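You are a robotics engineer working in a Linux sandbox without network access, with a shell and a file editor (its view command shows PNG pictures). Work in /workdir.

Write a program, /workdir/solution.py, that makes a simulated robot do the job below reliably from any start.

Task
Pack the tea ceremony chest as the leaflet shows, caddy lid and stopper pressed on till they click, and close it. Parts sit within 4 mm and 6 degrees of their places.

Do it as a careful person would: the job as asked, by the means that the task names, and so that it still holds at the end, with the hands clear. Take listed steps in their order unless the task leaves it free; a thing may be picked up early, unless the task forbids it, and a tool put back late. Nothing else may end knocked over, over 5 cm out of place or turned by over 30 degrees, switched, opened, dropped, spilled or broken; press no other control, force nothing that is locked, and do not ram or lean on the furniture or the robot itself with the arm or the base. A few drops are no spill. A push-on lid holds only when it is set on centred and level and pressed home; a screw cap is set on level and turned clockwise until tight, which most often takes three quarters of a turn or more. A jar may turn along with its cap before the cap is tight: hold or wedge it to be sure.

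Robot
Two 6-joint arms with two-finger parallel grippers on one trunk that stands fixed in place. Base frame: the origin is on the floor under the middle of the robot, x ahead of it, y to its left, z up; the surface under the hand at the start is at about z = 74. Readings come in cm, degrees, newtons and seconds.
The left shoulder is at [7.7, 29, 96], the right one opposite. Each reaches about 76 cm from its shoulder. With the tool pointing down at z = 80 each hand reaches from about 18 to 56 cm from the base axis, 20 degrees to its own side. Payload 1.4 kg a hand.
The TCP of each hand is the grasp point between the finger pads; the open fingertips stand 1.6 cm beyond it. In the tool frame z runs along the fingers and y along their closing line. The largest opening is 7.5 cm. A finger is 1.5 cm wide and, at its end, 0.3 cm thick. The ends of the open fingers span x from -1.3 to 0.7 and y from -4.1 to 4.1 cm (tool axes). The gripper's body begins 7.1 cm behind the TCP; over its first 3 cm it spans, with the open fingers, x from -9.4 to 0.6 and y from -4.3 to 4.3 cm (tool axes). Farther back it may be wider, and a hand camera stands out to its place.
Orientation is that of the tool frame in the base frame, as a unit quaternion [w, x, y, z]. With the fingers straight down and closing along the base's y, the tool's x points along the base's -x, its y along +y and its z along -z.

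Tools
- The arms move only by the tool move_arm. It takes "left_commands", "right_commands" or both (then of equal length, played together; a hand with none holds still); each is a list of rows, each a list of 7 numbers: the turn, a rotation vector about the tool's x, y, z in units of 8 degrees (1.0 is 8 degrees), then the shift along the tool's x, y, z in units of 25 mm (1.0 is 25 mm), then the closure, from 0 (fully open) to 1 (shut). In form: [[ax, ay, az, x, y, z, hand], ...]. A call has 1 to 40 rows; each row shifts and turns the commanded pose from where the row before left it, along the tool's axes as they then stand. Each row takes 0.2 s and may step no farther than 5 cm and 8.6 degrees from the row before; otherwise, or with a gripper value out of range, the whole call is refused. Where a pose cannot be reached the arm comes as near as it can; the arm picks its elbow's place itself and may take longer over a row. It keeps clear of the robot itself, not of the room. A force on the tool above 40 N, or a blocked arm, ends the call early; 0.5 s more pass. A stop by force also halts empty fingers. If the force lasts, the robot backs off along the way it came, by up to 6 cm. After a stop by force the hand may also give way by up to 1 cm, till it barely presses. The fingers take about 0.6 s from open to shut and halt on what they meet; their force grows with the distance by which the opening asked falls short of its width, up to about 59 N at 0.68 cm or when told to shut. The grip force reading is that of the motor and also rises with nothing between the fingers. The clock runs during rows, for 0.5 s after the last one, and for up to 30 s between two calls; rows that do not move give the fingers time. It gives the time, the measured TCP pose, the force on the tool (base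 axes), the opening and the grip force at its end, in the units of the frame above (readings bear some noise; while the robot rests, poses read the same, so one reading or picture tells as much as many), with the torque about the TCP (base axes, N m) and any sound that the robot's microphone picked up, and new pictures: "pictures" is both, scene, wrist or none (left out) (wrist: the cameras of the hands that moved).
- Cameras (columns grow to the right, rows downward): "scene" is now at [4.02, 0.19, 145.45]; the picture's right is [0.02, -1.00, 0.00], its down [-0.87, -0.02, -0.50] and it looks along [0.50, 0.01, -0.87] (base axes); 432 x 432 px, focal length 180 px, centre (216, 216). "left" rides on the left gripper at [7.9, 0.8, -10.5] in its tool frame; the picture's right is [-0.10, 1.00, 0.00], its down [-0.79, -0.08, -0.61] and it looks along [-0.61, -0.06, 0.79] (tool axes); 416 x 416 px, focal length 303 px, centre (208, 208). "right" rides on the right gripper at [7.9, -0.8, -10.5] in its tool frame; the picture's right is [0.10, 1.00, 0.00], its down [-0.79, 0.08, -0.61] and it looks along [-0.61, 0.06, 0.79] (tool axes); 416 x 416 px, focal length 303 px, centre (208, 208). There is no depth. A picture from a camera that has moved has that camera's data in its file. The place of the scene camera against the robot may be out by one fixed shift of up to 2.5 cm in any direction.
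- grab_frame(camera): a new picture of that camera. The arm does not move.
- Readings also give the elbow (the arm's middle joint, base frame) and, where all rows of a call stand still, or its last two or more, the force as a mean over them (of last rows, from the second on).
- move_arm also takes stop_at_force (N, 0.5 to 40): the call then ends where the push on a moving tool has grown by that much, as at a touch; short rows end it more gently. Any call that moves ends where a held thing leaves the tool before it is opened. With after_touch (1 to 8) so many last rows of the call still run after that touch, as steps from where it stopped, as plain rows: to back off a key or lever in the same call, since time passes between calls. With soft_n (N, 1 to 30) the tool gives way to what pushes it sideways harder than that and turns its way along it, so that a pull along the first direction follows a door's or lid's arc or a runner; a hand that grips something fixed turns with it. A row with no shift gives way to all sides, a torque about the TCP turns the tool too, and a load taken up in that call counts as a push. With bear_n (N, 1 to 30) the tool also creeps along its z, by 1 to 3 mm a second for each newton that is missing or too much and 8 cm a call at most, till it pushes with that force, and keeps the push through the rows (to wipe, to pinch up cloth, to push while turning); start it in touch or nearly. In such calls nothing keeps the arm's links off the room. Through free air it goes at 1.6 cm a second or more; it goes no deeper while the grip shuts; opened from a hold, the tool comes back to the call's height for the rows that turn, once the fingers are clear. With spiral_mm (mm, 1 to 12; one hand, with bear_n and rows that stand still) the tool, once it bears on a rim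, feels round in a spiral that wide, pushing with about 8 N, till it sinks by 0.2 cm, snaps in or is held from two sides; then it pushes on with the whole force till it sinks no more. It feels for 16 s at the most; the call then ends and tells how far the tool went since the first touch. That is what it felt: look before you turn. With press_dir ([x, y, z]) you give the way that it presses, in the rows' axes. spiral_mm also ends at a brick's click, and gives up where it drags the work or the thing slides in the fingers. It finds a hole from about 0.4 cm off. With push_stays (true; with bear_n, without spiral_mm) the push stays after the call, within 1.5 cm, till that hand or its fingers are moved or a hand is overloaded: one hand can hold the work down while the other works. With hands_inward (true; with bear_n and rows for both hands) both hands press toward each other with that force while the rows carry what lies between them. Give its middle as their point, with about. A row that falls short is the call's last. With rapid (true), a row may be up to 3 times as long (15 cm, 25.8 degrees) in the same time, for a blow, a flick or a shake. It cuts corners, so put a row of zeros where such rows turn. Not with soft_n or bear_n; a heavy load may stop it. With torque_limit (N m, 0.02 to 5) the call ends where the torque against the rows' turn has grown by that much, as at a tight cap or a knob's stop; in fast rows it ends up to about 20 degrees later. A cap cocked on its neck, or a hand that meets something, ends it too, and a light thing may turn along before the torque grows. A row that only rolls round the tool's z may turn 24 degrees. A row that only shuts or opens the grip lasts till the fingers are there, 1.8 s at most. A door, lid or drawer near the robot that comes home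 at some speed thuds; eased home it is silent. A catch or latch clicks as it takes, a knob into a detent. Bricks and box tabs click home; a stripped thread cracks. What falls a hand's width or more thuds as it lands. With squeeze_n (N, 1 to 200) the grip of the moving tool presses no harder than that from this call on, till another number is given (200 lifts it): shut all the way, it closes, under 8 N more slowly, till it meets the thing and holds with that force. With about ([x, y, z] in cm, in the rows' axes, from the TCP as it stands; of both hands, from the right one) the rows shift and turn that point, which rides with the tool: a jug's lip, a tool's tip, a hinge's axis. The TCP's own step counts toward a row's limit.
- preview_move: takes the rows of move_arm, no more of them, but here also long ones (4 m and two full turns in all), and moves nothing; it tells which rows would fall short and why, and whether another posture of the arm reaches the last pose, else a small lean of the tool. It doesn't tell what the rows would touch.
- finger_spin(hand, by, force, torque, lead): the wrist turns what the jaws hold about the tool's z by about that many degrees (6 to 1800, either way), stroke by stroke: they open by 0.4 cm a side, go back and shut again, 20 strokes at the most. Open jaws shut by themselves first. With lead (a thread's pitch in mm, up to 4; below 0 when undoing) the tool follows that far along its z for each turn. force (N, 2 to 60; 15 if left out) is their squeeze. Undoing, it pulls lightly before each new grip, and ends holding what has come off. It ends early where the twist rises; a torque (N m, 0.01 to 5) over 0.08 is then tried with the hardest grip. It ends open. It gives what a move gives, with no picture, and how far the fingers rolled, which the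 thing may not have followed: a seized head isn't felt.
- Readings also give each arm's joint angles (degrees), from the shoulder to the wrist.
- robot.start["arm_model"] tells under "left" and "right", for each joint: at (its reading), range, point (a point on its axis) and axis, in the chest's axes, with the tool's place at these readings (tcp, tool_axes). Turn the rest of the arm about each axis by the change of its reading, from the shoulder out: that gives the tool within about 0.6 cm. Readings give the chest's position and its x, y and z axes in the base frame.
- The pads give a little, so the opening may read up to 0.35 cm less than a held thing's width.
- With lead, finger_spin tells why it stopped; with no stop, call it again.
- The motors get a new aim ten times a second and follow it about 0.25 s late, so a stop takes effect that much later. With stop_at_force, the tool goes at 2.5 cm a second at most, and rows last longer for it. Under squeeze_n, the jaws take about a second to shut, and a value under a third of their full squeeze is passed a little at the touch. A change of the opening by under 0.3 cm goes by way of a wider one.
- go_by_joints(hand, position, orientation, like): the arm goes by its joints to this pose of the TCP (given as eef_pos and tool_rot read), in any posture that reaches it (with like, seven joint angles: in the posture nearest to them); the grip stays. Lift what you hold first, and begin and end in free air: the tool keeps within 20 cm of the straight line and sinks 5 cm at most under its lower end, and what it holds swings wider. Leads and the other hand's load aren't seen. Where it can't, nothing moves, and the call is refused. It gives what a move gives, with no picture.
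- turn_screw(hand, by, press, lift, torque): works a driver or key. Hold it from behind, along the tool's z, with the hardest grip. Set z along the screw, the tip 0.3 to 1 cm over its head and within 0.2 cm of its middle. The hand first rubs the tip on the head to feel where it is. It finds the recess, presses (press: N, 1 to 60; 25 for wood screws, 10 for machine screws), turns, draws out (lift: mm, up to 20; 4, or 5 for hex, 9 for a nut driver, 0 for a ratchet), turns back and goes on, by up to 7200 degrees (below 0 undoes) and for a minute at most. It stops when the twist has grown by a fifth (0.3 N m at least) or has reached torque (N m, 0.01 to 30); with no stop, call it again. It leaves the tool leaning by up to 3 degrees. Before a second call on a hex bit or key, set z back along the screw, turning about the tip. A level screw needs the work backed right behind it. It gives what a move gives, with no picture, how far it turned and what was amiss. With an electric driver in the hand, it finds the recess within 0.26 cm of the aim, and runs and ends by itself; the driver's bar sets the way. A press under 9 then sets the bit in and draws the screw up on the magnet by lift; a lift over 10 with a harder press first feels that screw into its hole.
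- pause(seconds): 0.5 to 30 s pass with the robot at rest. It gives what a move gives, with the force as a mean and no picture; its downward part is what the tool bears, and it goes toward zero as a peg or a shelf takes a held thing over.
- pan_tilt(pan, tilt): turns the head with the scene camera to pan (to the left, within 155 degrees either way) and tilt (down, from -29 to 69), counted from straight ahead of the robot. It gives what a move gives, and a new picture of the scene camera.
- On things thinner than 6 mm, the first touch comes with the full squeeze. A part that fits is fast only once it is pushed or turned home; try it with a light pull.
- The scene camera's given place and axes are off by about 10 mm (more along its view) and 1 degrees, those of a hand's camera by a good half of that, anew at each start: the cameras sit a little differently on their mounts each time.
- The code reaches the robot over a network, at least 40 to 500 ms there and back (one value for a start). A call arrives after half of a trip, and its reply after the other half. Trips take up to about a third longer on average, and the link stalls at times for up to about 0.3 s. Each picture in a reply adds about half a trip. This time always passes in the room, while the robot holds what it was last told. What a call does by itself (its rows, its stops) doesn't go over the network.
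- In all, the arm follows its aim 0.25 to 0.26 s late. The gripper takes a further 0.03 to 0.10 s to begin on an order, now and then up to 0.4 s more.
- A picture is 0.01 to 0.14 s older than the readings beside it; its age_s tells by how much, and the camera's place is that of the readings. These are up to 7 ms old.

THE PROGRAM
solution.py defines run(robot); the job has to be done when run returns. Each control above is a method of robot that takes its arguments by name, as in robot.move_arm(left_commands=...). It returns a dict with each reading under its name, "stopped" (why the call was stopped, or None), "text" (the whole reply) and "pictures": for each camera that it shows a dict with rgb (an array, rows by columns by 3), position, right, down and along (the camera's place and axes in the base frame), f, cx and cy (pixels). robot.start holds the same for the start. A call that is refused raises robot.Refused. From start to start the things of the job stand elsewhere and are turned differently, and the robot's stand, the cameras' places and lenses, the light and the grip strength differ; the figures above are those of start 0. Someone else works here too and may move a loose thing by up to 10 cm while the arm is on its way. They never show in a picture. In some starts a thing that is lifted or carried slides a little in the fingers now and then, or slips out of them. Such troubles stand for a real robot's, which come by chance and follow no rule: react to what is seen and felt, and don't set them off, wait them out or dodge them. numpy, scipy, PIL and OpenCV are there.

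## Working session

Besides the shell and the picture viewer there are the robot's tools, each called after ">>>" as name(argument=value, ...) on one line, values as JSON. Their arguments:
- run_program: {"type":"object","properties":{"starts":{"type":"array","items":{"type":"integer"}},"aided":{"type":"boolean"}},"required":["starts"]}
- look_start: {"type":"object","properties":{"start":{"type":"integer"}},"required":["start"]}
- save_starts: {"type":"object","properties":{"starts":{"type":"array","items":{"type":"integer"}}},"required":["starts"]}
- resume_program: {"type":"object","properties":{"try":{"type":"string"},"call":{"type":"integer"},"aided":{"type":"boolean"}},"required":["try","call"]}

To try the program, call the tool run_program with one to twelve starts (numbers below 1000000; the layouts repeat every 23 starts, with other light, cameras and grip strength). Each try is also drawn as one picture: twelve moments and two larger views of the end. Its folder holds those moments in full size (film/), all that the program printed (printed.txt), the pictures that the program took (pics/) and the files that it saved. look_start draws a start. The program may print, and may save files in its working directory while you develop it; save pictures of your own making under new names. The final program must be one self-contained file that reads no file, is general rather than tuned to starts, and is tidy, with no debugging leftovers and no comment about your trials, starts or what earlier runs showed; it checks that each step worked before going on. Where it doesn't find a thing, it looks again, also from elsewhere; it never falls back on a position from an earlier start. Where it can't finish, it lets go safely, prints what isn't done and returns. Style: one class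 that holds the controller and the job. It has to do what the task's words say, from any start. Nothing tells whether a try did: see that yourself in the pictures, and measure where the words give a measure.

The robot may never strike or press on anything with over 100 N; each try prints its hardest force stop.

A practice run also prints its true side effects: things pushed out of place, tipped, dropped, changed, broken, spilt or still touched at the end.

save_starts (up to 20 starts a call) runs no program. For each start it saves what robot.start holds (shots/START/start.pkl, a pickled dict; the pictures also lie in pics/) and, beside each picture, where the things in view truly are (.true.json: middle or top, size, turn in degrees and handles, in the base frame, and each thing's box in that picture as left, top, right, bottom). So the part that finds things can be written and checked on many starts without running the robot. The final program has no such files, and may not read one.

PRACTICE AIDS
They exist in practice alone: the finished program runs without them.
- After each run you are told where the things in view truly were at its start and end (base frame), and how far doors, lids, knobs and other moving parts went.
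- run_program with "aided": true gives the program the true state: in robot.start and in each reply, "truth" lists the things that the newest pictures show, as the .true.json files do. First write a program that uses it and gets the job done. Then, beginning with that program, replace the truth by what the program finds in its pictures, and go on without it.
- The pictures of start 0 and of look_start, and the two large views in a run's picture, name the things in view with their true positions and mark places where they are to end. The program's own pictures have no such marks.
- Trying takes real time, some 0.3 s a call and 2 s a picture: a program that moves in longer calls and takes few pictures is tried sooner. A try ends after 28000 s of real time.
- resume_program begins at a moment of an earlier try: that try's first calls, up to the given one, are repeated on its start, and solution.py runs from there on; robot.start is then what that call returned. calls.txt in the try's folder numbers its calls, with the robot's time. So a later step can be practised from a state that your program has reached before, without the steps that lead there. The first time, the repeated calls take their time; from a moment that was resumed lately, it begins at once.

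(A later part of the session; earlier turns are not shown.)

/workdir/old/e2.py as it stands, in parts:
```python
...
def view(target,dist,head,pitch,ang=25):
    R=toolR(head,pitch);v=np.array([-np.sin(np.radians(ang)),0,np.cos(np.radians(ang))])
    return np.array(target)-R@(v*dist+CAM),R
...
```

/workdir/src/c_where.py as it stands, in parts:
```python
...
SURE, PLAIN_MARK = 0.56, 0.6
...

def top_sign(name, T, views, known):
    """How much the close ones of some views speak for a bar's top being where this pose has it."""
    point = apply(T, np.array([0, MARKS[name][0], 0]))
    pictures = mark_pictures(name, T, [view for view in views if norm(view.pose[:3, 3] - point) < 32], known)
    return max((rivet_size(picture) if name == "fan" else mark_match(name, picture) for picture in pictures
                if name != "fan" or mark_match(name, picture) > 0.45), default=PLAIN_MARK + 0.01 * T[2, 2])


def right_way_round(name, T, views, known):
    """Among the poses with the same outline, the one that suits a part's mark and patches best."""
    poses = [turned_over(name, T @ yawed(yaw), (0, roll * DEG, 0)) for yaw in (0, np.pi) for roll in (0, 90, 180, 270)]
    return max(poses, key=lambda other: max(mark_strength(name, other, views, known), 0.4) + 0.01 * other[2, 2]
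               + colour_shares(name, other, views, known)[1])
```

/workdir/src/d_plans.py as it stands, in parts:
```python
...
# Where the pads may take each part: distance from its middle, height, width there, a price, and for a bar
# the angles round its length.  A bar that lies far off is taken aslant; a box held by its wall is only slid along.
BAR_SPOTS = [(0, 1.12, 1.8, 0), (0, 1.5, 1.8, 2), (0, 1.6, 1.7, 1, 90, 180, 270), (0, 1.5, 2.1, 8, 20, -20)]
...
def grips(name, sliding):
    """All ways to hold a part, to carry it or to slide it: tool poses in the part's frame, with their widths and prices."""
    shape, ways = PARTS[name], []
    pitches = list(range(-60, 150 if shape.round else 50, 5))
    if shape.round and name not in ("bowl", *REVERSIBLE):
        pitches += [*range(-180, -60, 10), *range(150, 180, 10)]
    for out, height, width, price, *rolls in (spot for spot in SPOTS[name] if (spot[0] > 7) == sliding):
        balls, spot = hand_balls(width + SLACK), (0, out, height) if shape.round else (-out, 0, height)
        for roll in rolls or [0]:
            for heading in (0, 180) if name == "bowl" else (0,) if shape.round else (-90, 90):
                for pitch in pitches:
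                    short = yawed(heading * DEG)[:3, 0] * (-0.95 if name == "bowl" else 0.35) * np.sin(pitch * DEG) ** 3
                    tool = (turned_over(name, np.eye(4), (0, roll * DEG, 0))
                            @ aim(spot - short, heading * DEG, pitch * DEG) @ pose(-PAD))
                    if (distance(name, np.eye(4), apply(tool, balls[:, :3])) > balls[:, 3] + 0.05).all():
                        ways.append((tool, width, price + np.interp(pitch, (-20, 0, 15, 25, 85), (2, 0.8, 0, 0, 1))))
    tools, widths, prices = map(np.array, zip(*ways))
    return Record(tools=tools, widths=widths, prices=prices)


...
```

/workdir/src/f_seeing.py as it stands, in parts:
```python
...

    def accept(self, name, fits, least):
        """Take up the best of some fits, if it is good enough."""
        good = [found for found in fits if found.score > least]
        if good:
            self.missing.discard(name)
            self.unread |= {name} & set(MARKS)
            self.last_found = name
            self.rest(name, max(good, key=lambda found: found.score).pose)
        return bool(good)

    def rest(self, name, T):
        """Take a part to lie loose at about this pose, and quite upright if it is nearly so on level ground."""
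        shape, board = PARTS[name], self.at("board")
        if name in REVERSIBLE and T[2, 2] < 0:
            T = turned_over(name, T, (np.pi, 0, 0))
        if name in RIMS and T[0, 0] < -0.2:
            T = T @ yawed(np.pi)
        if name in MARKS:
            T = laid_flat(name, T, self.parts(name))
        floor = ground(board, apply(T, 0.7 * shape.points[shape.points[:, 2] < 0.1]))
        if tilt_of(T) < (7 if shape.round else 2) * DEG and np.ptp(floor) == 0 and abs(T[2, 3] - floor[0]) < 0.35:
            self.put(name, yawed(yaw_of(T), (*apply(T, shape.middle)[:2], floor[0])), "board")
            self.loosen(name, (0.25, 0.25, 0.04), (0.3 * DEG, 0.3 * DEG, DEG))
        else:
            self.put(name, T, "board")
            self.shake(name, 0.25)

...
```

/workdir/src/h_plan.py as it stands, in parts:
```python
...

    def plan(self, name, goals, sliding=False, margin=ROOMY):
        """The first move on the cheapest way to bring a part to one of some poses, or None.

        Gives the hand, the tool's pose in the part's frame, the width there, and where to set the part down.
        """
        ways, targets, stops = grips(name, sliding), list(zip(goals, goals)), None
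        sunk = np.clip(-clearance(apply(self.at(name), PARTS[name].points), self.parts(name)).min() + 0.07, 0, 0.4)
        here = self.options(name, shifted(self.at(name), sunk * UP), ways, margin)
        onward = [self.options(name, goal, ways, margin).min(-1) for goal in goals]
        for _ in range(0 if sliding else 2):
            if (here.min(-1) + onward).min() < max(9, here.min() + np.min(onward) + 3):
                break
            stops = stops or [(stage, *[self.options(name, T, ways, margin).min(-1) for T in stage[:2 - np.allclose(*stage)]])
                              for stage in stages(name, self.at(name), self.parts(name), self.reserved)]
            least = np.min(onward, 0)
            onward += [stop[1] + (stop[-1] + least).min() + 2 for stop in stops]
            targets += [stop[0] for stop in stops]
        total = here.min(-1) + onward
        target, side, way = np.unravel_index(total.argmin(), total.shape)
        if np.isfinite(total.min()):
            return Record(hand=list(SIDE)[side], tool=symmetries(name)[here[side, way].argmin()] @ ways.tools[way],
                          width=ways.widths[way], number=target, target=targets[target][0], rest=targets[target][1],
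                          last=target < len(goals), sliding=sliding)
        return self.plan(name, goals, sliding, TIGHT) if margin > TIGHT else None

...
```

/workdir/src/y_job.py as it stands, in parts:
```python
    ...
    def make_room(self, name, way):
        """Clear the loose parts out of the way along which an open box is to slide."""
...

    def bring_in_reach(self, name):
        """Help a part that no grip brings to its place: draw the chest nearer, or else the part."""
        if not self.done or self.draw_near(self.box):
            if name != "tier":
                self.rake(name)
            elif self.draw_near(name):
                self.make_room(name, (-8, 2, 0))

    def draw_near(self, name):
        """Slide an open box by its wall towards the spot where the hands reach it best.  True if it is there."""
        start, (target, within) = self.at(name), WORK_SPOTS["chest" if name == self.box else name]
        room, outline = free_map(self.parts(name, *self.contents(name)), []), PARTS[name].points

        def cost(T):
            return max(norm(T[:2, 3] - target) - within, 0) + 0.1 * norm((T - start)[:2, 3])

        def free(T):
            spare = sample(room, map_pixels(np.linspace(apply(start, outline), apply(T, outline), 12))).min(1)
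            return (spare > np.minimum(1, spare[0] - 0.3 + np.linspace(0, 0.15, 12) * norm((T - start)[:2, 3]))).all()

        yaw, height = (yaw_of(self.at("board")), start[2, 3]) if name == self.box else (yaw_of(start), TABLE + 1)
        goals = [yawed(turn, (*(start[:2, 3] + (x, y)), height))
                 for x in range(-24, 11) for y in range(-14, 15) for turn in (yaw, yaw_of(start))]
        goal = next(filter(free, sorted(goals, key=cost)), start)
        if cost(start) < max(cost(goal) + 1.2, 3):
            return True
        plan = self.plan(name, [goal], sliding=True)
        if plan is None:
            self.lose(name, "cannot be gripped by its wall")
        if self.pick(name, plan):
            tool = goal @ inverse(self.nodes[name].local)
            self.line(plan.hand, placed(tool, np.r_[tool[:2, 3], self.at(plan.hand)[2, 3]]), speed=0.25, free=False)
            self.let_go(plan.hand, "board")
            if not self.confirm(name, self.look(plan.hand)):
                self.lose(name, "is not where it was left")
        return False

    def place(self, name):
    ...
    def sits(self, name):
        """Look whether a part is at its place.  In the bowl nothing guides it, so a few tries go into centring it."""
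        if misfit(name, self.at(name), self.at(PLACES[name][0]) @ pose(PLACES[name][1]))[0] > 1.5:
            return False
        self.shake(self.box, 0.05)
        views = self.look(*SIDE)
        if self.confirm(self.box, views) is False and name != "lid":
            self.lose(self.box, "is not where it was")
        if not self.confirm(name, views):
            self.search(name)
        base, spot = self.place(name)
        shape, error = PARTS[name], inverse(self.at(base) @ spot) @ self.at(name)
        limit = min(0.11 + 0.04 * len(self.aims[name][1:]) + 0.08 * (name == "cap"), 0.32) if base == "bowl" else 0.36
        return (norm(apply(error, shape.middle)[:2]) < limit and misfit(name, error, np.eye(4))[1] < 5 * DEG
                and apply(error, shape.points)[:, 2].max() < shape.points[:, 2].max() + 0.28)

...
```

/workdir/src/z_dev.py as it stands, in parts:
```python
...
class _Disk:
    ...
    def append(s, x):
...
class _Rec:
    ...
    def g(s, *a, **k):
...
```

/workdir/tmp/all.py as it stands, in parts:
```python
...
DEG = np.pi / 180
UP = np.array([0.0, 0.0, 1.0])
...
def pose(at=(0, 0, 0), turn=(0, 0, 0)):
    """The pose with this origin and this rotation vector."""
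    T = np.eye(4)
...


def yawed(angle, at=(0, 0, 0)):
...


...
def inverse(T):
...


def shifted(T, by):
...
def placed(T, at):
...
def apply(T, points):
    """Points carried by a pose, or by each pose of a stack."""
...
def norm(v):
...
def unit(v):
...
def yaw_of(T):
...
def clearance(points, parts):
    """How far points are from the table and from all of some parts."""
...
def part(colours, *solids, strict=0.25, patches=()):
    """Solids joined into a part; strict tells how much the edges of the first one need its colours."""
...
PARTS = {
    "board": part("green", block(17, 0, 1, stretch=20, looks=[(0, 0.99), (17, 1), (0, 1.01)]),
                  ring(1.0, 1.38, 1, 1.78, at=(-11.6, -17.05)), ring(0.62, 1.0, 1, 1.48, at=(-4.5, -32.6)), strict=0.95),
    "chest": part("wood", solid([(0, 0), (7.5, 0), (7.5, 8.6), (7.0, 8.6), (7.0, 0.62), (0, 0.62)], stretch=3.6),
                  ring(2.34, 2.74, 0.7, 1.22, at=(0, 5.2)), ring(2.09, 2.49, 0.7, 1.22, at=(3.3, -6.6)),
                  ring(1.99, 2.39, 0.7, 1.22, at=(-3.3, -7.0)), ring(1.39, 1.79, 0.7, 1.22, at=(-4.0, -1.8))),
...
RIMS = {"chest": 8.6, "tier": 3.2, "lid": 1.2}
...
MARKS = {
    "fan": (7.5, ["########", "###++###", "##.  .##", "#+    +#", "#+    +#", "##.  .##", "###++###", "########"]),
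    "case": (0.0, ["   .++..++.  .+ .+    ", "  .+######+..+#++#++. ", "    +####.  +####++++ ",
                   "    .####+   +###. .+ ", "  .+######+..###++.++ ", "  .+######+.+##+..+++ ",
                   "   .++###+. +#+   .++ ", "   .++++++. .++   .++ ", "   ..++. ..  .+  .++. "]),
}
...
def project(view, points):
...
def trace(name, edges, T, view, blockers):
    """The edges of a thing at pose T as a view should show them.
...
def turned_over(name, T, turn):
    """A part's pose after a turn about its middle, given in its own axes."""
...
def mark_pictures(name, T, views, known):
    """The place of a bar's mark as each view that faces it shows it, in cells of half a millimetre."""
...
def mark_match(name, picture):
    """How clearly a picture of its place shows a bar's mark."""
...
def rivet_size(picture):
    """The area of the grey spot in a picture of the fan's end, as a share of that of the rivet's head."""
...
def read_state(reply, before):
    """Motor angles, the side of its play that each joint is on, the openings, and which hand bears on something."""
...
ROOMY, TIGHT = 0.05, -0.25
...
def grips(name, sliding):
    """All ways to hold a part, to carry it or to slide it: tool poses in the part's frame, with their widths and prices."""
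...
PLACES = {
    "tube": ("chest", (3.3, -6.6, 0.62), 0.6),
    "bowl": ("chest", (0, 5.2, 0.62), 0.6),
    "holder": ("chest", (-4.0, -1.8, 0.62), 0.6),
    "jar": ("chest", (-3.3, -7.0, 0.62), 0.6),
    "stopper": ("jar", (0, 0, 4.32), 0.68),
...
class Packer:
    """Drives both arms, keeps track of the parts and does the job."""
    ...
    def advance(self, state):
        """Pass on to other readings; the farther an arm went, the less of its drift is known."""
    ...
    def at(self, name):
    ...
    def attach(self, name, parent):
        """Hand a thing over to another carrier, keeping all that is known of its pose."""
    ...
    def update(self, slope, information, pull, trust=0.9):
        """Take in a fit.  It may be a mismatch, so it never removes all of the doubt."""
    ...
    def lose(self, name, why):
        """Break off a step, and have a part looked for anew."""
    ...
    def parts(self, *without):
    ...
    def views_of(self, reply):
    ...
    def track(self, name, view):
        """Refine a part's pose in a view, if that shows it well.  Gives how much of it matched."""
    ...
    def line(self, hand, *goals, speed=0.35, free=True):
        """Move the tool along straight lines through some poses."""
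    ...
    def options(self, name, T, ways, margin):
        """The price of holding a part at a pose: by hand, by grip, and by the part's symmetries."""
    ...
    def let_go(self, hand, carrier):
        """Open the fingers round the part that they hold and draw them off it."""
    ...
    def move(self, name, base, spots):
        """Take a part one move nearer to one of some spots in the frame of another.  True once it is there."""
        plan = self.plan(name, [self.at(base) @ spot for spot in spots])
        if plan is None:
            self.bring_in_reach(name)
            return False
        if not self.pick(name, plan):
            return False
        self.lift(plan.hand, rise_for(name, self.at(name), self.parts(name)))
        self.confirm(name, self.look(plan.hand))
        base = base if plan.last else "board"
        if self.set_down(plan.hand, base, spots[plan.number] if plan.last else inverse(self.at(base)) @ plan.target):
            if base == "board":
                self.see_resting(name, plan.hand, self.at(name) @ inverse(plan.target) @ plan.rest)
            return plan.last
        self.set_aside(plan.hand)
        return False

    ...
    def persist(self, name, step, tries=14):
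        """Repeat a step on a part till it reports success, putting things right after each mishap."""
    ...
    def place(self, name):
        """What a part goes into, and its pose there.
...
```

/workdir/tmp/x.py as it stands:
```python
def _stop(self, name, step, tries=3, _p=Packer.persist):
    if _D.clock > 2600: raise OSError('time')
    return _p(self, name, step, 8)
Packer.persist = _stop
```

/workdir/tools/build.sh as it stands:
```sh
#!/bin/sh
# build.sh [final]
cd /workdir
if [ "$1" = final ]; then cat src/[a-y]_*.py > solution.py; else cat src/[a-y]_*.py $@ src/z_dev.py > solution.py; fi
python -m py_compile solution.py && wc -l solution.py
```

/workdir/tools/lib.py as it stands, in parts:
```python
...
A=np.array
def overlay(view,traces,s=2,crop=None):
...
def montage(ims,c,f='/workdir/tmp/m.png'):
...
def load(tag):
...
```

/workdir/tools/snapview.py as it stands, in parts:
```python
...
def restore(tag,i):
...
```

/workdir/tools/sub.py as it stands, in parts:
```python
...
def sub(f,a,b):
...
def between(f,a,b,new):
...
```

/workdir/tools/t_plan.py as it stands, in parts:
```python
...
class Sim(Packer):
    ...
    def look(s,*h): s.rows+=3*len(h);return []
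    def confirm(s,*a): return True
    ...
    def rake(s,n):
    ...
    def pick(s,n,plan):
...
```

```bash
cd /workdir/tools; cat snapview.py; cat > t_top2.py <<'E'
from lib import *
from snapview import *
ims=[]
for tag,a,b in [('034_start163',548,566),('034_start94',539,560),('034_start140',595,613),('034_start186',566,584)]:
    l=load(tag);S=pickle.load(open('/workdir/runs/%s/snaps.pkl'%tag,'rb'));n='fan'
    k=max(j for j in S if j<=b)
    for i in range(a+1,b+1):
        if not l[i][2].get('pictures'): continue
        P=Packer.__new__(Packer);vars(P).update(pickle.loads(S[k]))
        j=max(j for j in range(i+1) if 'left_eef_pos' in l[j][2]);P.advance(read_state(l[j][2],P.state))
        for v in P.views_of(l[i][2]):
            P.track('board',v);P.track(n,v);o=''
            for r in (0,180):
                T=turned_over(n,P.at(n),(0,r*DEG,0));d=v.pose[:3,3]-apply(T,A([0,MARKS[n][0],1.6]));ps=mark_pictures(n,T,[v],P.parts(n))
                o+=' | d%.0f f%.2f '%(norm(d),unit(d)@T[:3,2])+' '.join('m%.2f s%.2f'%(mark_match(n,p),rivet_size(p)) for p in ps)
            print(tag,i,v.hand,o)
            if tag[-2:] in('63','94'):
                im=overlay(v,[trace(n,PARTS[n].edges,P.at(n),v,{})],1);c=project(v,apply(P.at(n),A([[0,7.5,.8]])))[0].round().astype(int);cv2.circle(im,c.tolist(),16,(0,0,255),1);ims.append(cv2.resize(im,(280,280)))
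montage(ims,6)
E
rm -f ../tmp/m.png; python t_top2.py
```

```text
from lib import *
import lib
def restore(tag,i):
    S=pickle.load(open('/workdir/runs/%s/snaps.pkl'%tag,'rb'));k=max(j for j in S if j<=i)
    P=Packer.__new__(Packer);vars(P).update(pickle.loads(S[k]));return P
def views_at(P,log,i):
    out=[]
    while log[i][0]=='grab_frame': out=P.views_of(log[i][2])+out;i-=1
    return out
def crop(P,v,names,size=400,pad=1.25,T=None,marks=True):
    n=names[0];T=P.at(n) if T is None else T;c=project(v,apply(T,PARTS[n].points));m=(c.min(0)+c.max(0))/2;r=max(np.ptp(c,axis=0).max()/2*pad,25);s=size/2/r
    im=cv2.warpAffine((255*(v.rgb/255).clip(0,1)**.7).astype(np.uint8)[...,::-1],A([[s,0,size/2-s*m[0]],[0,s,size/2-s*m[1]]]),(size,size),flags=cv2.INTER_CUBIC)
    for k,x in enumerate(names if marks else []):
        t=trace(x,PARTS[x].edges,T if k==0 else P.at(x),v,{**P.parts(),n:T})
        for u in t.pixels: cv2.circle(im,tuple(((u-m)*s+size/2).round().astype(int).tolist()),1,[(255,0,255),(255,255,0),(0,255,0)][min(k,2)],-1)
    return im
if __name__=='__main__':
    tag=sys.argv[1];names=sys.argv[2].split(',');log=load(tag);ims=[]
    for i in map(int,sys.argv[3:]):
        P=restore(tag,i)
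        for v in views_at(P,log,i): ims.append(crop(P,v,names,int(os.environ.get('size',380)),float(os.environ.get('pad',1.35))))
    montage(ims,4)
034_start163 551 left  | d29 f-0.10  | d29 f0.05 
034_start163 554 left  | d29 f-0.10  | d29 f0.04 
034_start163 557 left  | d29 f-0.10  | d29 f0.04 
034_start163 560 left  | d29 f-0.08  | d29 f0.03 
034_start163 563 left  | d29 f-0.09  | d29 f0.03 
034_start163 566 left  | d29 f-0.09  | d29 f0.03 
034_start94 542 left  | d29 f0.00  | d29 f-0.06 
034_start94 545 left  | d28 f-0.08  | d28 f0.02 
034_start94 548 left  | d28 f-0.14  | d28 f0.09 
034_start94 551 left  | d29 f-0.20  | d29 f0.15 
034_start94 554 left  | d28 f-0.19  | d28 f0.13 
034_start94 557 left  | d28 f-0.19  | d28 f0.14 
034_start94 560 right  | d35 f0.00  | d35 f-0.05 
034_start140 598 left  | d29 f0.29  | d30 f-0.34 
034_start140 601 left  | d28 f0.01  | d28 f-0.07 
034_start140 604 left  | d28 f0.01  | d28 f-0.07 
034_start140 607 left  | d29 f-0.21  | d29 f0.16 
034_start140 610 left  | d28 f-0.16  | d28 f0.11 
034_start140 613 left  | d28 f-0.22  | d28 f0.17 
034_start186 569 left  | d29 f0.00  | d29 f-0.06 
034_start186 572 left  | d28 f0.02  | d28 f-0.07 
034_start186 575 left  | d28 f-0.08  | d28 f0.03 
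034_start186 578 left  | d30 f-0.19  | d29 f0.14 
034_start186 581 left  | d28 f-0.10  | d28 f0.05 
034_start186 584 left  | d28 f-0.07  | d28 f0.01 
```

View /workdir/tmp/m.png

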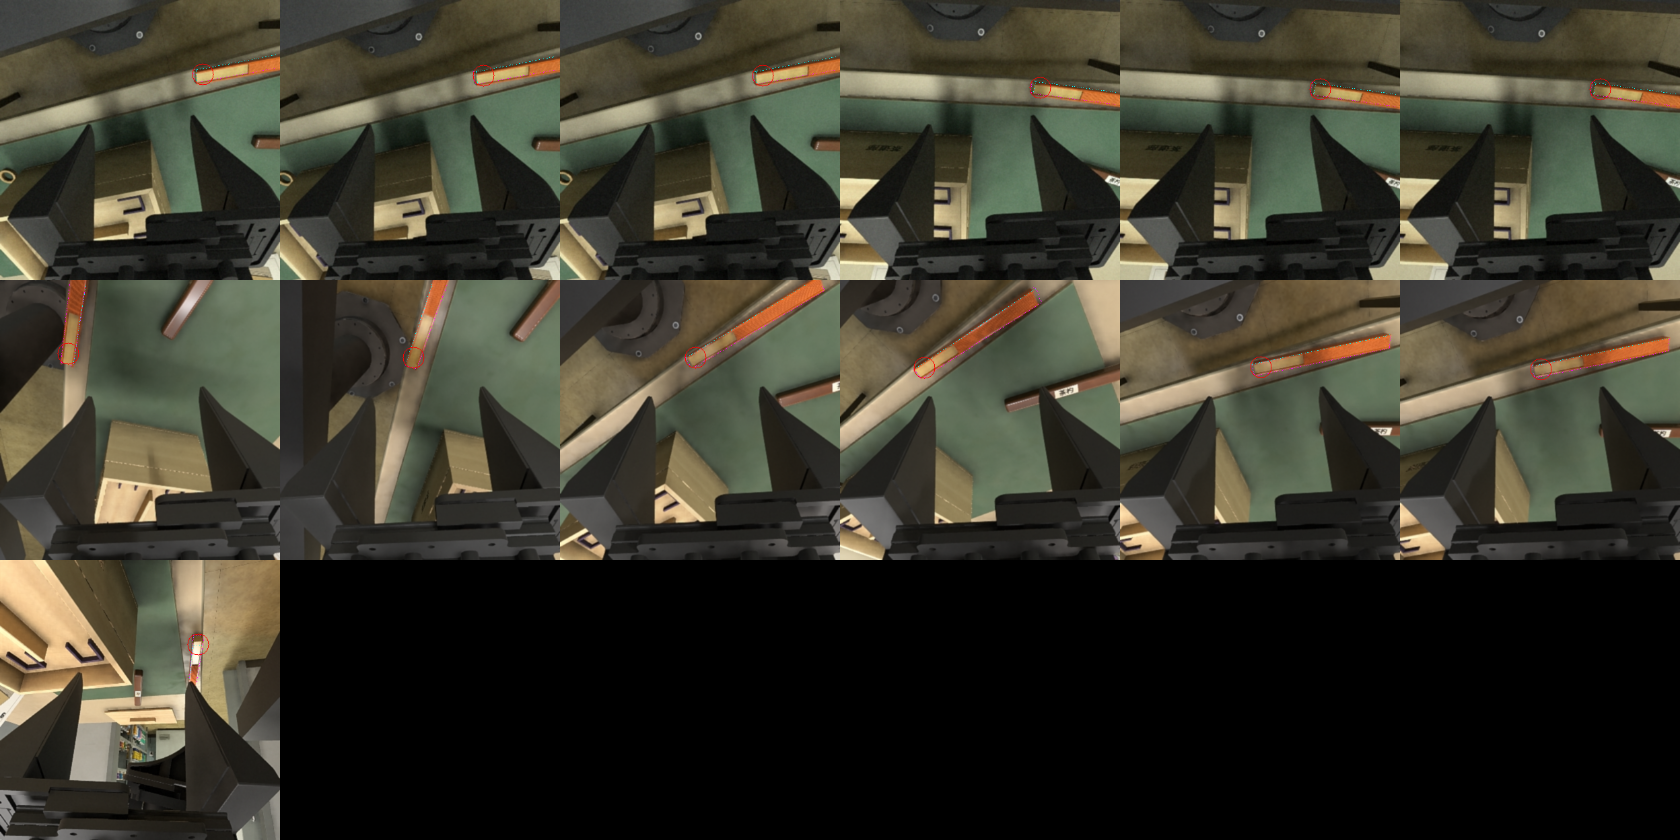

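```bash
cd /workdir/runs; for d in 02[4-9]_* 03*; do if grep -q "slipped" $d/printed.txt 2>/dev/null; then echo "$d: $(grep -o "the [a-z]* slipped" $d/printed.txt | awk '{print $2}' | tr '\n' ' ') $(grep -c 'is packed' $d/printed.txt)"; fi; done; ls -d 02[4-9]_* 03* | wc -l; cd ../tools; python - <<'E'
from snapview import *
P=restore('034_start83',681);n='tier';ways=grips(n,False)
base,spot=P.place(n)
for m in (ROOMY,TIGHT):
    h=P.options(n,shifted(P.at(n),.07*UP),ways,m).min(-1);g=P.options(n,P.at(base)@spot,ways,m).min(-1)
    print(h.min(1),g.min(1),(h+g).min(1))
print(h[0],g[0],sep='\n')
print(P.at('tier')[:3,3],P.at('chest')[:3,3],yaw_of(P.at('chest'))/DEG,P.at('left base')[:3,3],P.arms['left'].errors[0]/DEG)
for y in (-8,-6,-5,-4,-3,-2,0,3,6):
  print(y,[ '%.1f'%(h+P.options(n,yawed(a*DEG,(x,y,75))@spot,ways,ROOMY).min(-1)).min() for x in (37,39,41,43) for a in (-3,0)])
E
```

```text
024_start12: lid tube bowl lid  0
024_start9: lid stopper stopper  0
028_start21: lid  1
028_start22: lid pad  1
029_start17: bowl  0
029_start36: jar  1
030_start17: cap  1
031_start46: lid  1
031_start51: lid  1
032_start58: stopper  1
034_start81: lid tube  0
97
[inf inf] [0.37 0.24] [inf inf]
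[inf inf] [0.37 0.24] [inf inf]
[inf inf inf inf inf inf inf inf inf inf inf inf inf inf inf inf inf inf inf inf inf inf inf inf inf inf inf inf inf inf inf inf inf inf]
[ inf  inf  inf  inf  inf  inf  inf  inf  inf  inf 0.82 0.54 0.39 0.37 0.39 0.43 0.46  inf  inf  inf  inf  inf  inf  inf  inf  inf  inf 2.82 2.54 2.39 2.37 2.39 2.43
 2.46]
[57.31 17.54 75.04] [38.97 -5.13 75.01] -2.8562898657184004 [-0.56  0.03 -0.07] [ 0.07  0.04 -0.22 -2.33  1.17 -0.36]
-8 ['inf', 'inf', 'inf', 'inf', 'inf', 'inf', 'inf', 'inf']
-6 ['inf', 'inf', 'inf', 'inf', 'inf', 'inf', 'inf', 'inf']
-5 ['inf', 'inf', 'inf', 'inf', 'inf', 'inf', 'inf', 'inf']
-4 ['inf', 'inf', 'inf', 'inf', 'inf', 'inf', 'inf', 'inf']
-3 ['inf', 'inf', 'inf', 'inf', 'inf', 'inf', 'inf', 'inf']
-2 ['inf', 'inf', 'inf', 'inf', 'inf', 'inf', 'inf', 'inf']
0 ['inf', 'inf', 'inf', 'inf', 'inf', 'inf', 'inf', 'inf']
3 ['inf', 'inf', 'inf', 'inf', 'inf', 'inf', 'inf', 'inf']
6 ['inf', 'inf', 'inf', 'inf', 'inf', 'inf', 'inf', 'inf']
```

```bash
cd /workdir/src; PYTHONPATH=../tools python - <<'E'
from sub import *
between('c_where.py','def top_sign(','def right_way_round(','''def top_sign(name, T, views, known):
    """How much the close ones of some views speak for a bar's top being where this pose has it."""
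    point = apply(T, np.array([0, MARKS[name][0], PARTS[name].high[2]]))
    pictures = mark_pictures(name, T, [view for view in views if norm(view.pose[:3, 3] - point) < 32], known)
    signs = [mark_match(name, picture) for picture in pictures]
    if name == "fan":
        signs = [rivet_size(picture) for picture, sign in zip(pictures, signs) if sign > 0.45]
    return np.median(signs or [PLAIN_MARK])


''')
between('f_seeing.py','    def accept(','    def rest(','''    def accept(self, name, fits, least):
        """Take up the best of some fits, if it is good enough.  A fit doesn't tell the fan's top from its underside."""
        good = [found for found in fits if found.score > least]
        if good:
            T = max(good, key=lambda found: found.score).pose
            if name == "fan" and name in self.nodes and T[:3, 2] @ self.at(name)[:3, 2] < -0.5:
                T = turned_over(name, T, (0, np.pi, 0))
            self.missing.discard(name)
            self.unread |= {name} & set(MARKS)
            self.last_found = name
            self.rest(name, T)
        return bool(good)

''')
sub('d_plans.py','''ways.append((tool, width, price + np.interp(pitch, (-20, 0, 15, 25, 85), (2, 0.8, 0, 0, 1))))
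    tools, widths, prices = map(np.array, zip(*ways))
    return Record(tools=tools, widths=widths, prices=prices)''','''ways.append((tool, width, price + np.interp(pitch, (-20, 0, 15, 25, 85), (2, 0.8, 0, 0, 1)), roll))
    tools, widths, prices, rolls = map(np.array, zip(*ways))
    return Record(tools=tools, widths=widths, prices=prices, aslant=rolls % 90 > 0)''')
sub('d_plans.py','A bar that lies far off is taken aslant; a box','A bar that lies far off is fetched aslant; a box')
sub('h_plan.py','''        sunk = np.clip(-clearance(apply(self.at(name), PARTS[name].points), self.parts(name)).min() + 0.07, 0, 0.4)
        here = self.options(name, shifted(self.at(name), sunk * UP), ways, margin)
        onward = [self.options(name, goal, ways, margin).min(-1) for goal in goals]
''','''        here = self.options_here(name, ways, margin)
        onward = [np.where(ways.aslant, np.inf, self.options(name, goal, ways, margin).min(-1)) for goal in goals]
''')
sub('h_plan.py','''    def plan(self''','''    def options_here(self, name, ways, margin):
        """The prices of taking a part from where it lies."""
        sunk = np.clip(-clearance(apply(self.at(name), PARTS[name].points), self.parts(name)).min() + 0.07, 0, 0.4)
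        return self.options(name, shifted(self.at(name), sunk * UP), ways, margin)

    def plan(self''')
between('y_job.py','    def bring_in_reach(','    def draw_near(','''    def bring_in_reach(self, name):
        """Help a part that no grip brings to its place: draw the chest nearer if the part can be had, or else the part."""
        if not self.done or np.isinf(self.options_here(name, grips(name, False), TIGHT)).all() or self.draw_near(self.box):
            if name != "tier":
                self.rake(name)
            elif self.draw_near(name):
                self.make_room(name, (-8, 2, 0))

''')
sub('y_job.py','reach it best.  True if it is there."""','reach it best.  True if it comes no nearer."""')
sub('y_job.py','''        if self.pick(name, plan):
            tool = goal @ inverse(self.nodes[name].local)
            self.line(plan.hand, placed(tool, np.r_[tool[:2, 3], self.at(plan.hand)[2, 3]]), speed=0.25, free=False)
            self.let_go(plan.hand, "board")
            if not self.confirm(name, self.look(plan.hand)):
                self.lose(name, "is not where it was left")
        return False
''','''        if not self.pick(name, plan):
            return False
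        tool = goal @ inverse(self.nodes[name].local)
        self.line(plan.hand, placed(tool, np.r_[tool[:2, 3], self.at(plan.hand)[2, 3]]), speed=0.25, free=False)
        self.let_go(plan.hand, "board")
        if not self.confirm(name, self.look(plan.hand)):
            self.lose(name, "is not where it was left")
        return norm((self.at(name) - start)[:2, 3]) < 0.7
''')
sub('y_job.py','is False and name != "lid":','is False and name not in RIMS:')
E
cd ../tools; brief=1 python t_plan.py 14 37 60 83 12 2:fan | cut -c1-400; cd ../runs; grep -h -A3 "pick tier.*h2.1" 03*/notes.txt | grep pick | head -20; grep -c "pick chest" 03[2-4]*/notes.txt | tr '\n' ' ' | sed 's/.notes.txt//g;s/_start/:/g'
```

```text
14 chest[39. -6.] sim636s cpu56s Rtube:1.1/135> Rtube:3.7/55 NOWATCH
37 chest[39. -6.] sim617s cpu56s Rtube:1.1/135> Rtube:3.7/55 NOWATCH
60 chest[39. -6.] sim648s cpu54s Rtube:2.5/135>
83 chest[39. -6.] sim638s cpu56s Rtube:1.1/135> Rtube:3.7/55 NOWATCH
12 chest[ 40. -12.] sim672s cpu53s Rtube:1.1/140> Rwhis:5.8/-55>
2 chest[39. -1.] sim625s cpu46s Lfan:0.8/177> HIT-0.2(table 0/4 [ 0.6 -2.3  1.6  0. ] None)
585 990s  pick tier left h2.1 p15 last at [57.09 32.19 75.  ] t0 TRUE [58.0, 32.2, 76.6] 0
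526 1019s  pick tier left h2.1 p25 last at [57.81 11.48 75.02] t0 TRUE [58.3, 11.3, 76.6] 0
640 1092s  pick tier left h2.1 p15 last at [57.57 17.54 75.03] t0 TRUE [58.0, 17.2, 76.6] 0
578 923s  pick tier left h2.1 p15 last at [57.54 32.09 75.  ] t0 TRUE [58.0, 32.2, 76.6] 0
585 1002s  pick tier left h2.1 p20 last at [57.48 21.61 74.99] t0 TRUE [58.0, 22.2, 76.6] 0
571 797s  pick tier left h2.1 p15 last at [56.46 34.53 75.02] t0 TRUE [56.6, 34.7, 76.6] 0
643 1016s  pick tier left h2.1 p25 last at [57.74 11.55 75.02] t0 TRUE [58.3, 11.3, 76.6] 0
650 1109s  pick tier left h2.1 p20 last at [57.43 17.57 75.01] t0 TRUE [58.0, 17.2, 76.6] 0
540 999s  pick tier left h2.1 p15 last at [57.61 22.27 75.01] t0 TRUE [58.0, 22.2, 76.6] 0
544 875s  pick tier left h2.1 p15 last at [57.68 31.96 75.01] t0 TRUE [58.0, 32.2, 76.6] 0
540 848s  pick tier left h2.1 p15 last at [57.12 21.75 75.01] t0 TRUE [58.0, 22.2, 76.6] 0
630 836s  pick tier left h2.1 p15 last at [57.55 32.1  75.01] t0 TRUE [58.0, 32.2, 76.6] 0
633 942s  pick tier left h2.1 p15 last at [56.68 34.56 75.  ] t0 TRUE [56.6, 34.7, 76.6] 0
499 746s  pick tier left h2.1 p15 last at [57.56 22.26 75.01] t0 TRUE [58.0, 22.2, 76.6] 0
611 1159s  pick tier left h2.1 p15 last at [57.65 31.97 75.  ] t0 TRUE [58.0, 32.2, 76.6] 0
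032:54:1 032:58:1 032:60:2 032:62:1 032:63:1 032:64:1 032:65:1 032:66:1 032:67:1 032:68:1 033:61:2 033:70:1 033:71:1 033:72:1 033:73:1 033:74:1 033:75:1 033:76:1 033:78:1 033:79:1 033:80:1 033:82:1 034:140:1 034:163:1 034:186:1 034:77:1 034:81:1 034:83:9 034:84:1 034:85:1 034:86:2 034:87:1 034:88:1 034:94:1 
```

```bash
cd /workdir/tools; cat > mkresume.py <<'E'
"""python mkresume.py run:call ... -> tmp/r.py (extra for build.sh)"""
from lib import *
import base64,zlib
C=[]
for a in sys.argv[1:]:
    tag,i=a.split(':');i=int(i);S=pickle.load(open('/workdir/runs/%s/snaps.pkl'%tag,'rb'));d=pickle.loads(S[i]);d.pop('troubles');d={k:v for k,v in d.items() if k[0]!='_'};d.setdefault('unread',set())
    r=load(tag)[i][2];key=list(r['left_eef_pos'] if 'left_eef_pos' in r else list(r['pictures'].values())[0]['position'])
    C.append((key,d));print(a,key,d['done'][-1:],d['unread'])
open('/workdir/tmp/r.py','w').write(open('/workdir/tmp/x.py').read()+'''
import base64,zlib,pickle
_C=pickle.loads(zlib.decompress(base64.b64decode(%r)))
def _init(s,robot):
    r=robot.start;key=np.array(r['left_eef_pos'] if 'left_eef_pos' in r else list(r['pictures'].values())[0]['position'])
    vars(s).update(min(_C,key=lambda c:norm(key-c[0]))[1]);s.robot=robot;s.troubles=(RuntimeError,ValueError,LookupError,robot.Refused)
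def _work(s):
    for name in [n for n in PLACES if n not in s.done]:
        s.persist(name,s.pack);s.done.append(name)
        if name=='tier': s.attach('tier','board');s.rest('tier',s.at('tier'));s.attach('chest','tier');s.box='tier'
Packer.__init__=_init;Packer.work=_work
'''%base64.b64encode(zlib.compress(pickle.dumps(C))))
E
python mkresume.py 034_start163:600 034_start83:656 034_start88:573; brief=1 python t_plan.py 0:fan 8:case | cut -c1-300; cd ..; tools/build.sh tmp/r.py; sed -n '600,602p' runs/034_start163/calls.txt | cut -c1-100; head -2 runs/034_start163/calls.txt | cut -c1-100
```

```text
0 chest[39. -1.] sim669s cpu63s Lfan:0.0/-165> Lfan:0.8/177>
8 chest[39. -2.] sim702s cpu70s Rtube:3.7/130> Rtube:3.7/50 NOWATCH Lcase:0.1/-165> Lcase:0.8/172>
2491 solution.py
600 982.9 s grab_frame
601 988.2 s move_arm
602 989.2 s go_by_joints
1 0.9 s go_by_joints
2 1.8 s go_by_joints
Traceback (most recent call last):
  File "/workdir/tools/mkresume.py", line 6, in <module>
    tag,i=a.split(':');i=int(i);S=pickle.load(open('/workdir/runs/%s/snaps.pkl'%tag,'rb'));d=pickle.loads(S[i]);d.pop('troubles');d={k:v for k,v in d.items() if k[0]!='_'};d.setdefault('unread',set())
                                                                                                          ~^^^
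KeyError: 600
cat: tmp/r.py: No such file or directory
```

```bash
cd /workdir/tools; python mkresume.py 034_start163:606 034_start83:656 034_start88:573; cd ..; tools/build.sh tmp/r.py
```

```text
034_start163:606 [np.float64(30.08), np.float64(3.36), np.float64(99.92)] ['tier'] {'fan', 'case'}
034_start83:656 [np.float64(32.09), np.float64(-7.39), np.float64(95.17)] ['cap'] {'fan', 'case'}
034_start88:573 [np.float64(46.75), np.float64(-27.88), np.float64(94.45)] ['cap'] {'fan', 'case'}
2506 solution.py
```

>>> resume_program(try="034_start163", call=606, aided=true)

```text
start 163: the program ran to its end; ended at 1492 s after 291 calls; force stops 0; side effects: none; picture: runs/035_start163/film.png
truly, at the start (base frame, cm): tea chest middle [53.0, 2.0, 79.3], turned -90.0 degrees; matcha bowl middle [51.3, -17.5, 77.8], turned -90.0 degrees; purple pad middle [31.9, -27.4, 75.4], turned 138.0 degrees; red caddy middle [43.9, -31.4, 76.6], turned 148.0 degrees; black tube middle [59.1, -39.4, 76.5], turned 101.0 degrees; bamboo whisk middle [41.9, -24.7, 78.4], turned 21.0 degrees; blue sweets jar middle [55.7, -25.9, 77.5], turned 77.0 degrees; pink holder middle [32.0, 26.6, 77.0], turned -1.0 degrees; linen roll middle [28.5, -18.9, 78.0], turned 17.0 degrees; upper tier middle [53.0, 27.2, 76.6], turned -90.0 degrees; scoop case middle [38.5, 33.2, 75.8], turned 74.0 degrees; folded hand fan middle [25.6, 26.6, 74.9], turned 85.0 degrees; chest lid middle [35.0, 2.0, 76.3], turned -90.0 degrees; caddy lid middle [41.5, -39.4, 75.0], turned -33.0 degrees; straw stopper middle [35.8, -22.3, 76.1], turned -92.0 degrees; green work board middle [44.5, 2.0, 74.9], turned -90.0 degrees
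truly, at the end (base frame, cm): tea chest middle [39.9, -0.8, 79.3], turned -90.0 degrees; upper tier middle [40.0, -0.8, 84.6], turned -90.0 degrees; chest lid middle [40.0, -0.9, 86.9], turned -90.0 degrees; green work board middle [44.5, 2.0, 74.9], turned -90.0 degrees
The chest is packed and closed.
real 788 cpu 50 MB 246
```

>>> resume_program(try="034_start83", call=656, aided=true)

```text
start 83: the program ran to its end; ended at 1442 s after 186 calls; force stops 0; side effects: none; picture: runs/036_start83/film.png
truly, at the start (base frame, cm): tea chest middle [58.0, -8.0, 79.3], turned -90.0 degrees; matcha bowl middle [56.3, -27.5, 77.8], turned -90.0 degrees; purple pad middle [32.9, -45.6, 75.2], turned -91.0 degrees; red caddy middle [45.8, -25.0, 76.6], turned -90.0 degrees; black tube middle [71.6, -43.6, 76.0], turned 91.0 degrees; bamboo whisk middle [32.6, -31.5, 78.4], turned -15.0 degrees; blue sweets jar middle [43.6, -32.9, 77.5], turned 4.0 degrees; pink holder middle [46.0, 8.0, 77.0], turned -90.0 degrees; linen roll middle [39.5, -49.4, 77.0], turned 101.0 degrees; upper tier middle [58.0, 17.2, 76.6], turned -90.0 degrees; scoop case middle [45.5, 19.5, 75.8], turned -90.0 degrees; folded hand fan middle [34.4, 30.1, 75.7], turned -107.0 degrees; chest lid middle [40.0, -8.0, 76.3], turned -90.0 degrees; caddy lid middle [64.1, -51.2, 75.0], turned -121.0 degrees; straw stopper middle [65.6, -36.1, 76.1], turned 39.0 degrees; green work board middle [49.5, -8.0, 74.9], turned -90.0 degrees
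truly, at the end (base frame, cm): tea chest middle [43.2, -5.2, 79.3], turned -97.0 degrees; matcha bowl middle [43.7, -0.1, 78.4], turned -60.0 degrees; purple pad middle [44.1, -0.1, 77.6], turned 67.0 degrees; black tube middle [45.7, -12.2, 78.1], turned 77.0 degrees; bamboo whisk middle [45.9, -12.2, 79.4], turned 28.0 degrees; blue sweets jar middle [39.2, -11.8, 78.1], turned -33.0 degrees; linen roll middle [39.2, -6.6, 79.0], turned 147.0 degrees; upper tier middle [58.2, 17.2, 76.6], turned -90.0 degrees; scoop case middle [45.7, 19.5, 75.8], turned -90.0 degrees; folded hand fan middle [39.7, 38.1, 74.8], turned -105.0 degrees; chest lid middle [54.5, 41.0, 75.3], turned 0.0 degrees; caddy lid middle [44.8, -0.4, 81.8], turned -86.0 degrees; green work board middle [49.7, -8.0, 74.9], turned -90.0 degrees
Trying again: the fan is not where it was
Trying again: the fan was missed by the fingers
Trying again: the fan is not where it was
Trying again: the fan lies where no grip brings it to its place
Trying again: the fan was missed by the fingers
Trying again: the fan lies where no grip brings it to its place
Stopped: the fan could not be brought to its place.  Not done: fan, case, lid.
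real 1084 cpu 92 MB 305
```

```bash
cd /workdir/runs; grep "pick \|SITS\|searched" 035_start163/notes.txt | cut -c1-150; echo; grep -v "settle" 036_start83/notes.txt | cut -c1-190 | head -30; head -4 036_start83/calls.txt
```

```text
9 1020s  pick fan left h0.0 p-165 stage at [39.31 19.82 76.59] t180 TRUE [39.6, 19.8, 75.8] 180
39 1078s  searched fan 9 [55.5  42.11 74.93] TRUE [55.8, 42.8, 74.9]
57 1109s  pick fan left h0.8 p177 stage at [55.54 42.01 74.99] t93 TRUE [55.8, 42.8, 74.9] 90
89 1167s  searched fan 9 [55.3  45.92 75.09] TRUE [55.7, 45.1, 74.9]
107 1199s  pick fan left h0.8 p177 stage at [55.34 44.42 74.93] t90 TRUE [55.7, 45.1, 74.9] 90
139 1259s  searched fan 9 [55.32 43.44 74.  ] TRUE [55.6, 43.4, 74.8]
148 1277s  pick fan left h1.5 p20 last at [55.36 43.5  73.98] t0 TRUE [55.6, 43.4, 74.8] 0
185 1330s  SITS fan False bel [ 0.16 -0.43  0.25] t2.7 y-0.2 TRUE [ 0.1  -0.5  -0.02] t2 y0
185 1330s  pick fan left h1.1 p15 last at [36.15 -1.27 83.91] t3 TRUE [36.4, -1.3, 84.7] 2
218 1367s  SITS fan True bel [ 0.08 -0.1  -0.04] t1.7 y-0.3 TRUE [-0.   -0.2  -0.02] t0 y0
227 1389s  pick case left h1.1 p15 last at [38.19 33.23 75.08] t0 TRUE [38.5, 33.2, 75.8] 0
259 1436s  SITS case True bel [-0.05 -0.1   0.07] t1.2 y-0.1 TRUE [-0.1  -0.1  -0.02] t0 y0
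259 1436s  pick lid left h2.3 p25 last at [43.28 57.02 73.97] t0 TRUE [43.6, 56.9, 75.3] 0
289 1481s  SITS lid True bel [ 0.01 -0.   -0.01] t0.1 y-0.3 TRUE [ 0.  -0.1 -0. ] t0 y0

0 0s == fan pack
9 990s     see fan False l11/130 l13/130 
10 992s    ODD {'right hand out of reach, approached as far as the arm can': "row 3 (row 3: the arm can't take that pose from this posture; short by 1.2 cm and 1.0 degrees)"}
20 1010s    cand fan 0.70 [31.4 30.7 74.8] t3
20 1010s  searched fan 9 [31.37 30.72 74.79] TRUE [34.4, 30.1, 75.7]
29 1031s     see fan True l6/90 l24/89 l57/86 
29 1031s  pick fan left h1.5 p5 last at [34.02 30.86 74.54] t8 TRUE [34.4, 30.1, 75.7] 6
32 1041s     see fan True l49/139 l51/138 l51/142 
34 1043s     see fan True l46/153 l50/152 l37/216 
37 1047s    ERR pick the fan was missed by the fingers
47 1069s    cand fan 0.69 [35.8 39.5 74.7] t3
47 1069s  searched fan 9 [35.79 39.52 74.73] TRUE [38.1, 38.5, 74.8]
56 1092s     see fan True l25/141 l57/140 l60/138 
56 1092s  pick fan left h1.5 p15 stage at [37.39 39.19 75.03] t3 TRUE [38.1, 38.5, 74.8] 0
59 1101s     see fan False l18/129 l24/190 
59 1101s    ERR pick the fan is not where it was
69 1120s    cand fan 0.55 [36.2 39.  75. ] t3 0.52 [35.7 37.5 75.1] t3
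78 1148s    cand fan 0.38 [36.5 36.5 75.8] t89
87 1173s    cand fan 0.42 [35.9 35.2 73.4] t3
87 1173s  searched fan 27 [35.92 35.2  73.44] TRUE [38.1, 38.5, 74.8]
96 1194s     see fan True l50/88 l72/104 l60/70 
96 1194s  rake fan
96 1194s    ERR rake the fan lies where no grip brings it to its place
105 1215s    cand fan 0.54 [37.  37.2 74.1] t2
114 1241s    cand fan 0.37 [36.8 37.1 73.3] t8 0.21 [39.4 33.  79.9] t31
131 1302s    cand fan 0.41 [36.3 37.1 74.5] t2
140 1333s    cand fan 0.47 [37.4 36.3 73.6] t4
140 1333s  searched fan 44 [37.37 36.28 73.58] TRUE [38.1, 38.5, 74.8]
149 1356s     see fan True l67/68 l76/73 l48/71 
149 1356s  pick fan left h1.5 p10 stage at [36.93 36.12 74.67] t4 TRUE [38.1, 38.5, 74.8] 0
1 0.8 s go_by_joints
2 1.6 s go_by_joints
3 5.6 s move_arm
4 8.5 s move_arm
```

```bash
cd /workdir/tools; python mkresume.py 034_start83:656; sed -i 's/if n not in s.done\]:/if n not in s.done][:1]:/' ../tmp/r.py; cd ..; tools/build.sh tmp/r.py
```

```text
034_start83:656 [np.float64(32.09), np.float64(-7.39), np.float64(95.17)] ['cap'] {'case', 'fan'}
2506 solution.py
```

>>> resume_program(try="034_start83", call=656, aided=true)

```text
start 83: the program ran to its end; ended at 1081 s after 71 calls; force stops 0; side effects: none; picture: runs/037_start83/film.png
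truly, at the start (base frame, cm): tea chest middle [58.0, -8.0, 79.3], turned -90.0 degrees; matcha bowl middle [56.3, -27.5, 77.8], turned -90.0 degrees; purple pad middle [32.9, -45.6, 75.2], turned -91.0 degrees; red caddy middle [45.8, -25.0, 76.6], turned -90.0 degrees; black tube middle [71.6, -43.6, 76.0], turned 91.0 degrees; bamboo whisk middle [32.6, -31.5, 78.4], turned -15.0 degrees; blue sweets jar middle [43.6, -32.9, 77.5], turned 4.0 degrees; pink holder middle [46.0, 8.0, 77.0], turned -90.0 degrees; linen roll middle [39.5, -49.4, 77.0], turned 101.0 degrees; upper tier middle [58.0, 17.2, 76.6], turned -90.0 degrees; scoop case middle [45.5, 19.5, 75.8], turned -90.0 degrees; folded hand fan middle [34.4, 30.1, 75.7], turned -107.0 degrees; chest lid middle [40.0, -8.0, 76.3], turned -90.0 degrees; caddy lid middle [64.1, -51.2, 75.0], turned -121.0 degrees; straw stopper middle [65.6, -36.1, 76.1], turned 39.0 degrees; green work board middle [49.5, -8.0, 74.9], turned -90.0 degrees
truly, at the end (base frame, cm): tea chest middle [39.4, -3.9, 79.3], turned -92.0 degrees; upper tier middle [39.4, -4.0, 84.6], turned -92.0 degrees; scoop case middle [45.5, 19.5, 75.8], turned -90.0 degrees; folded hand fan middle [34.4, 30.1, 75.7], turned -107.0 degrees; chest lid middle [54.5, 41.0, 75.3], turned 0.0 degrees; green work board middle [49.5, -8.0, 74.9], turned -90.0 degrees
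The chest is packed and closed.
real 156 cpu 13 MB 262
```

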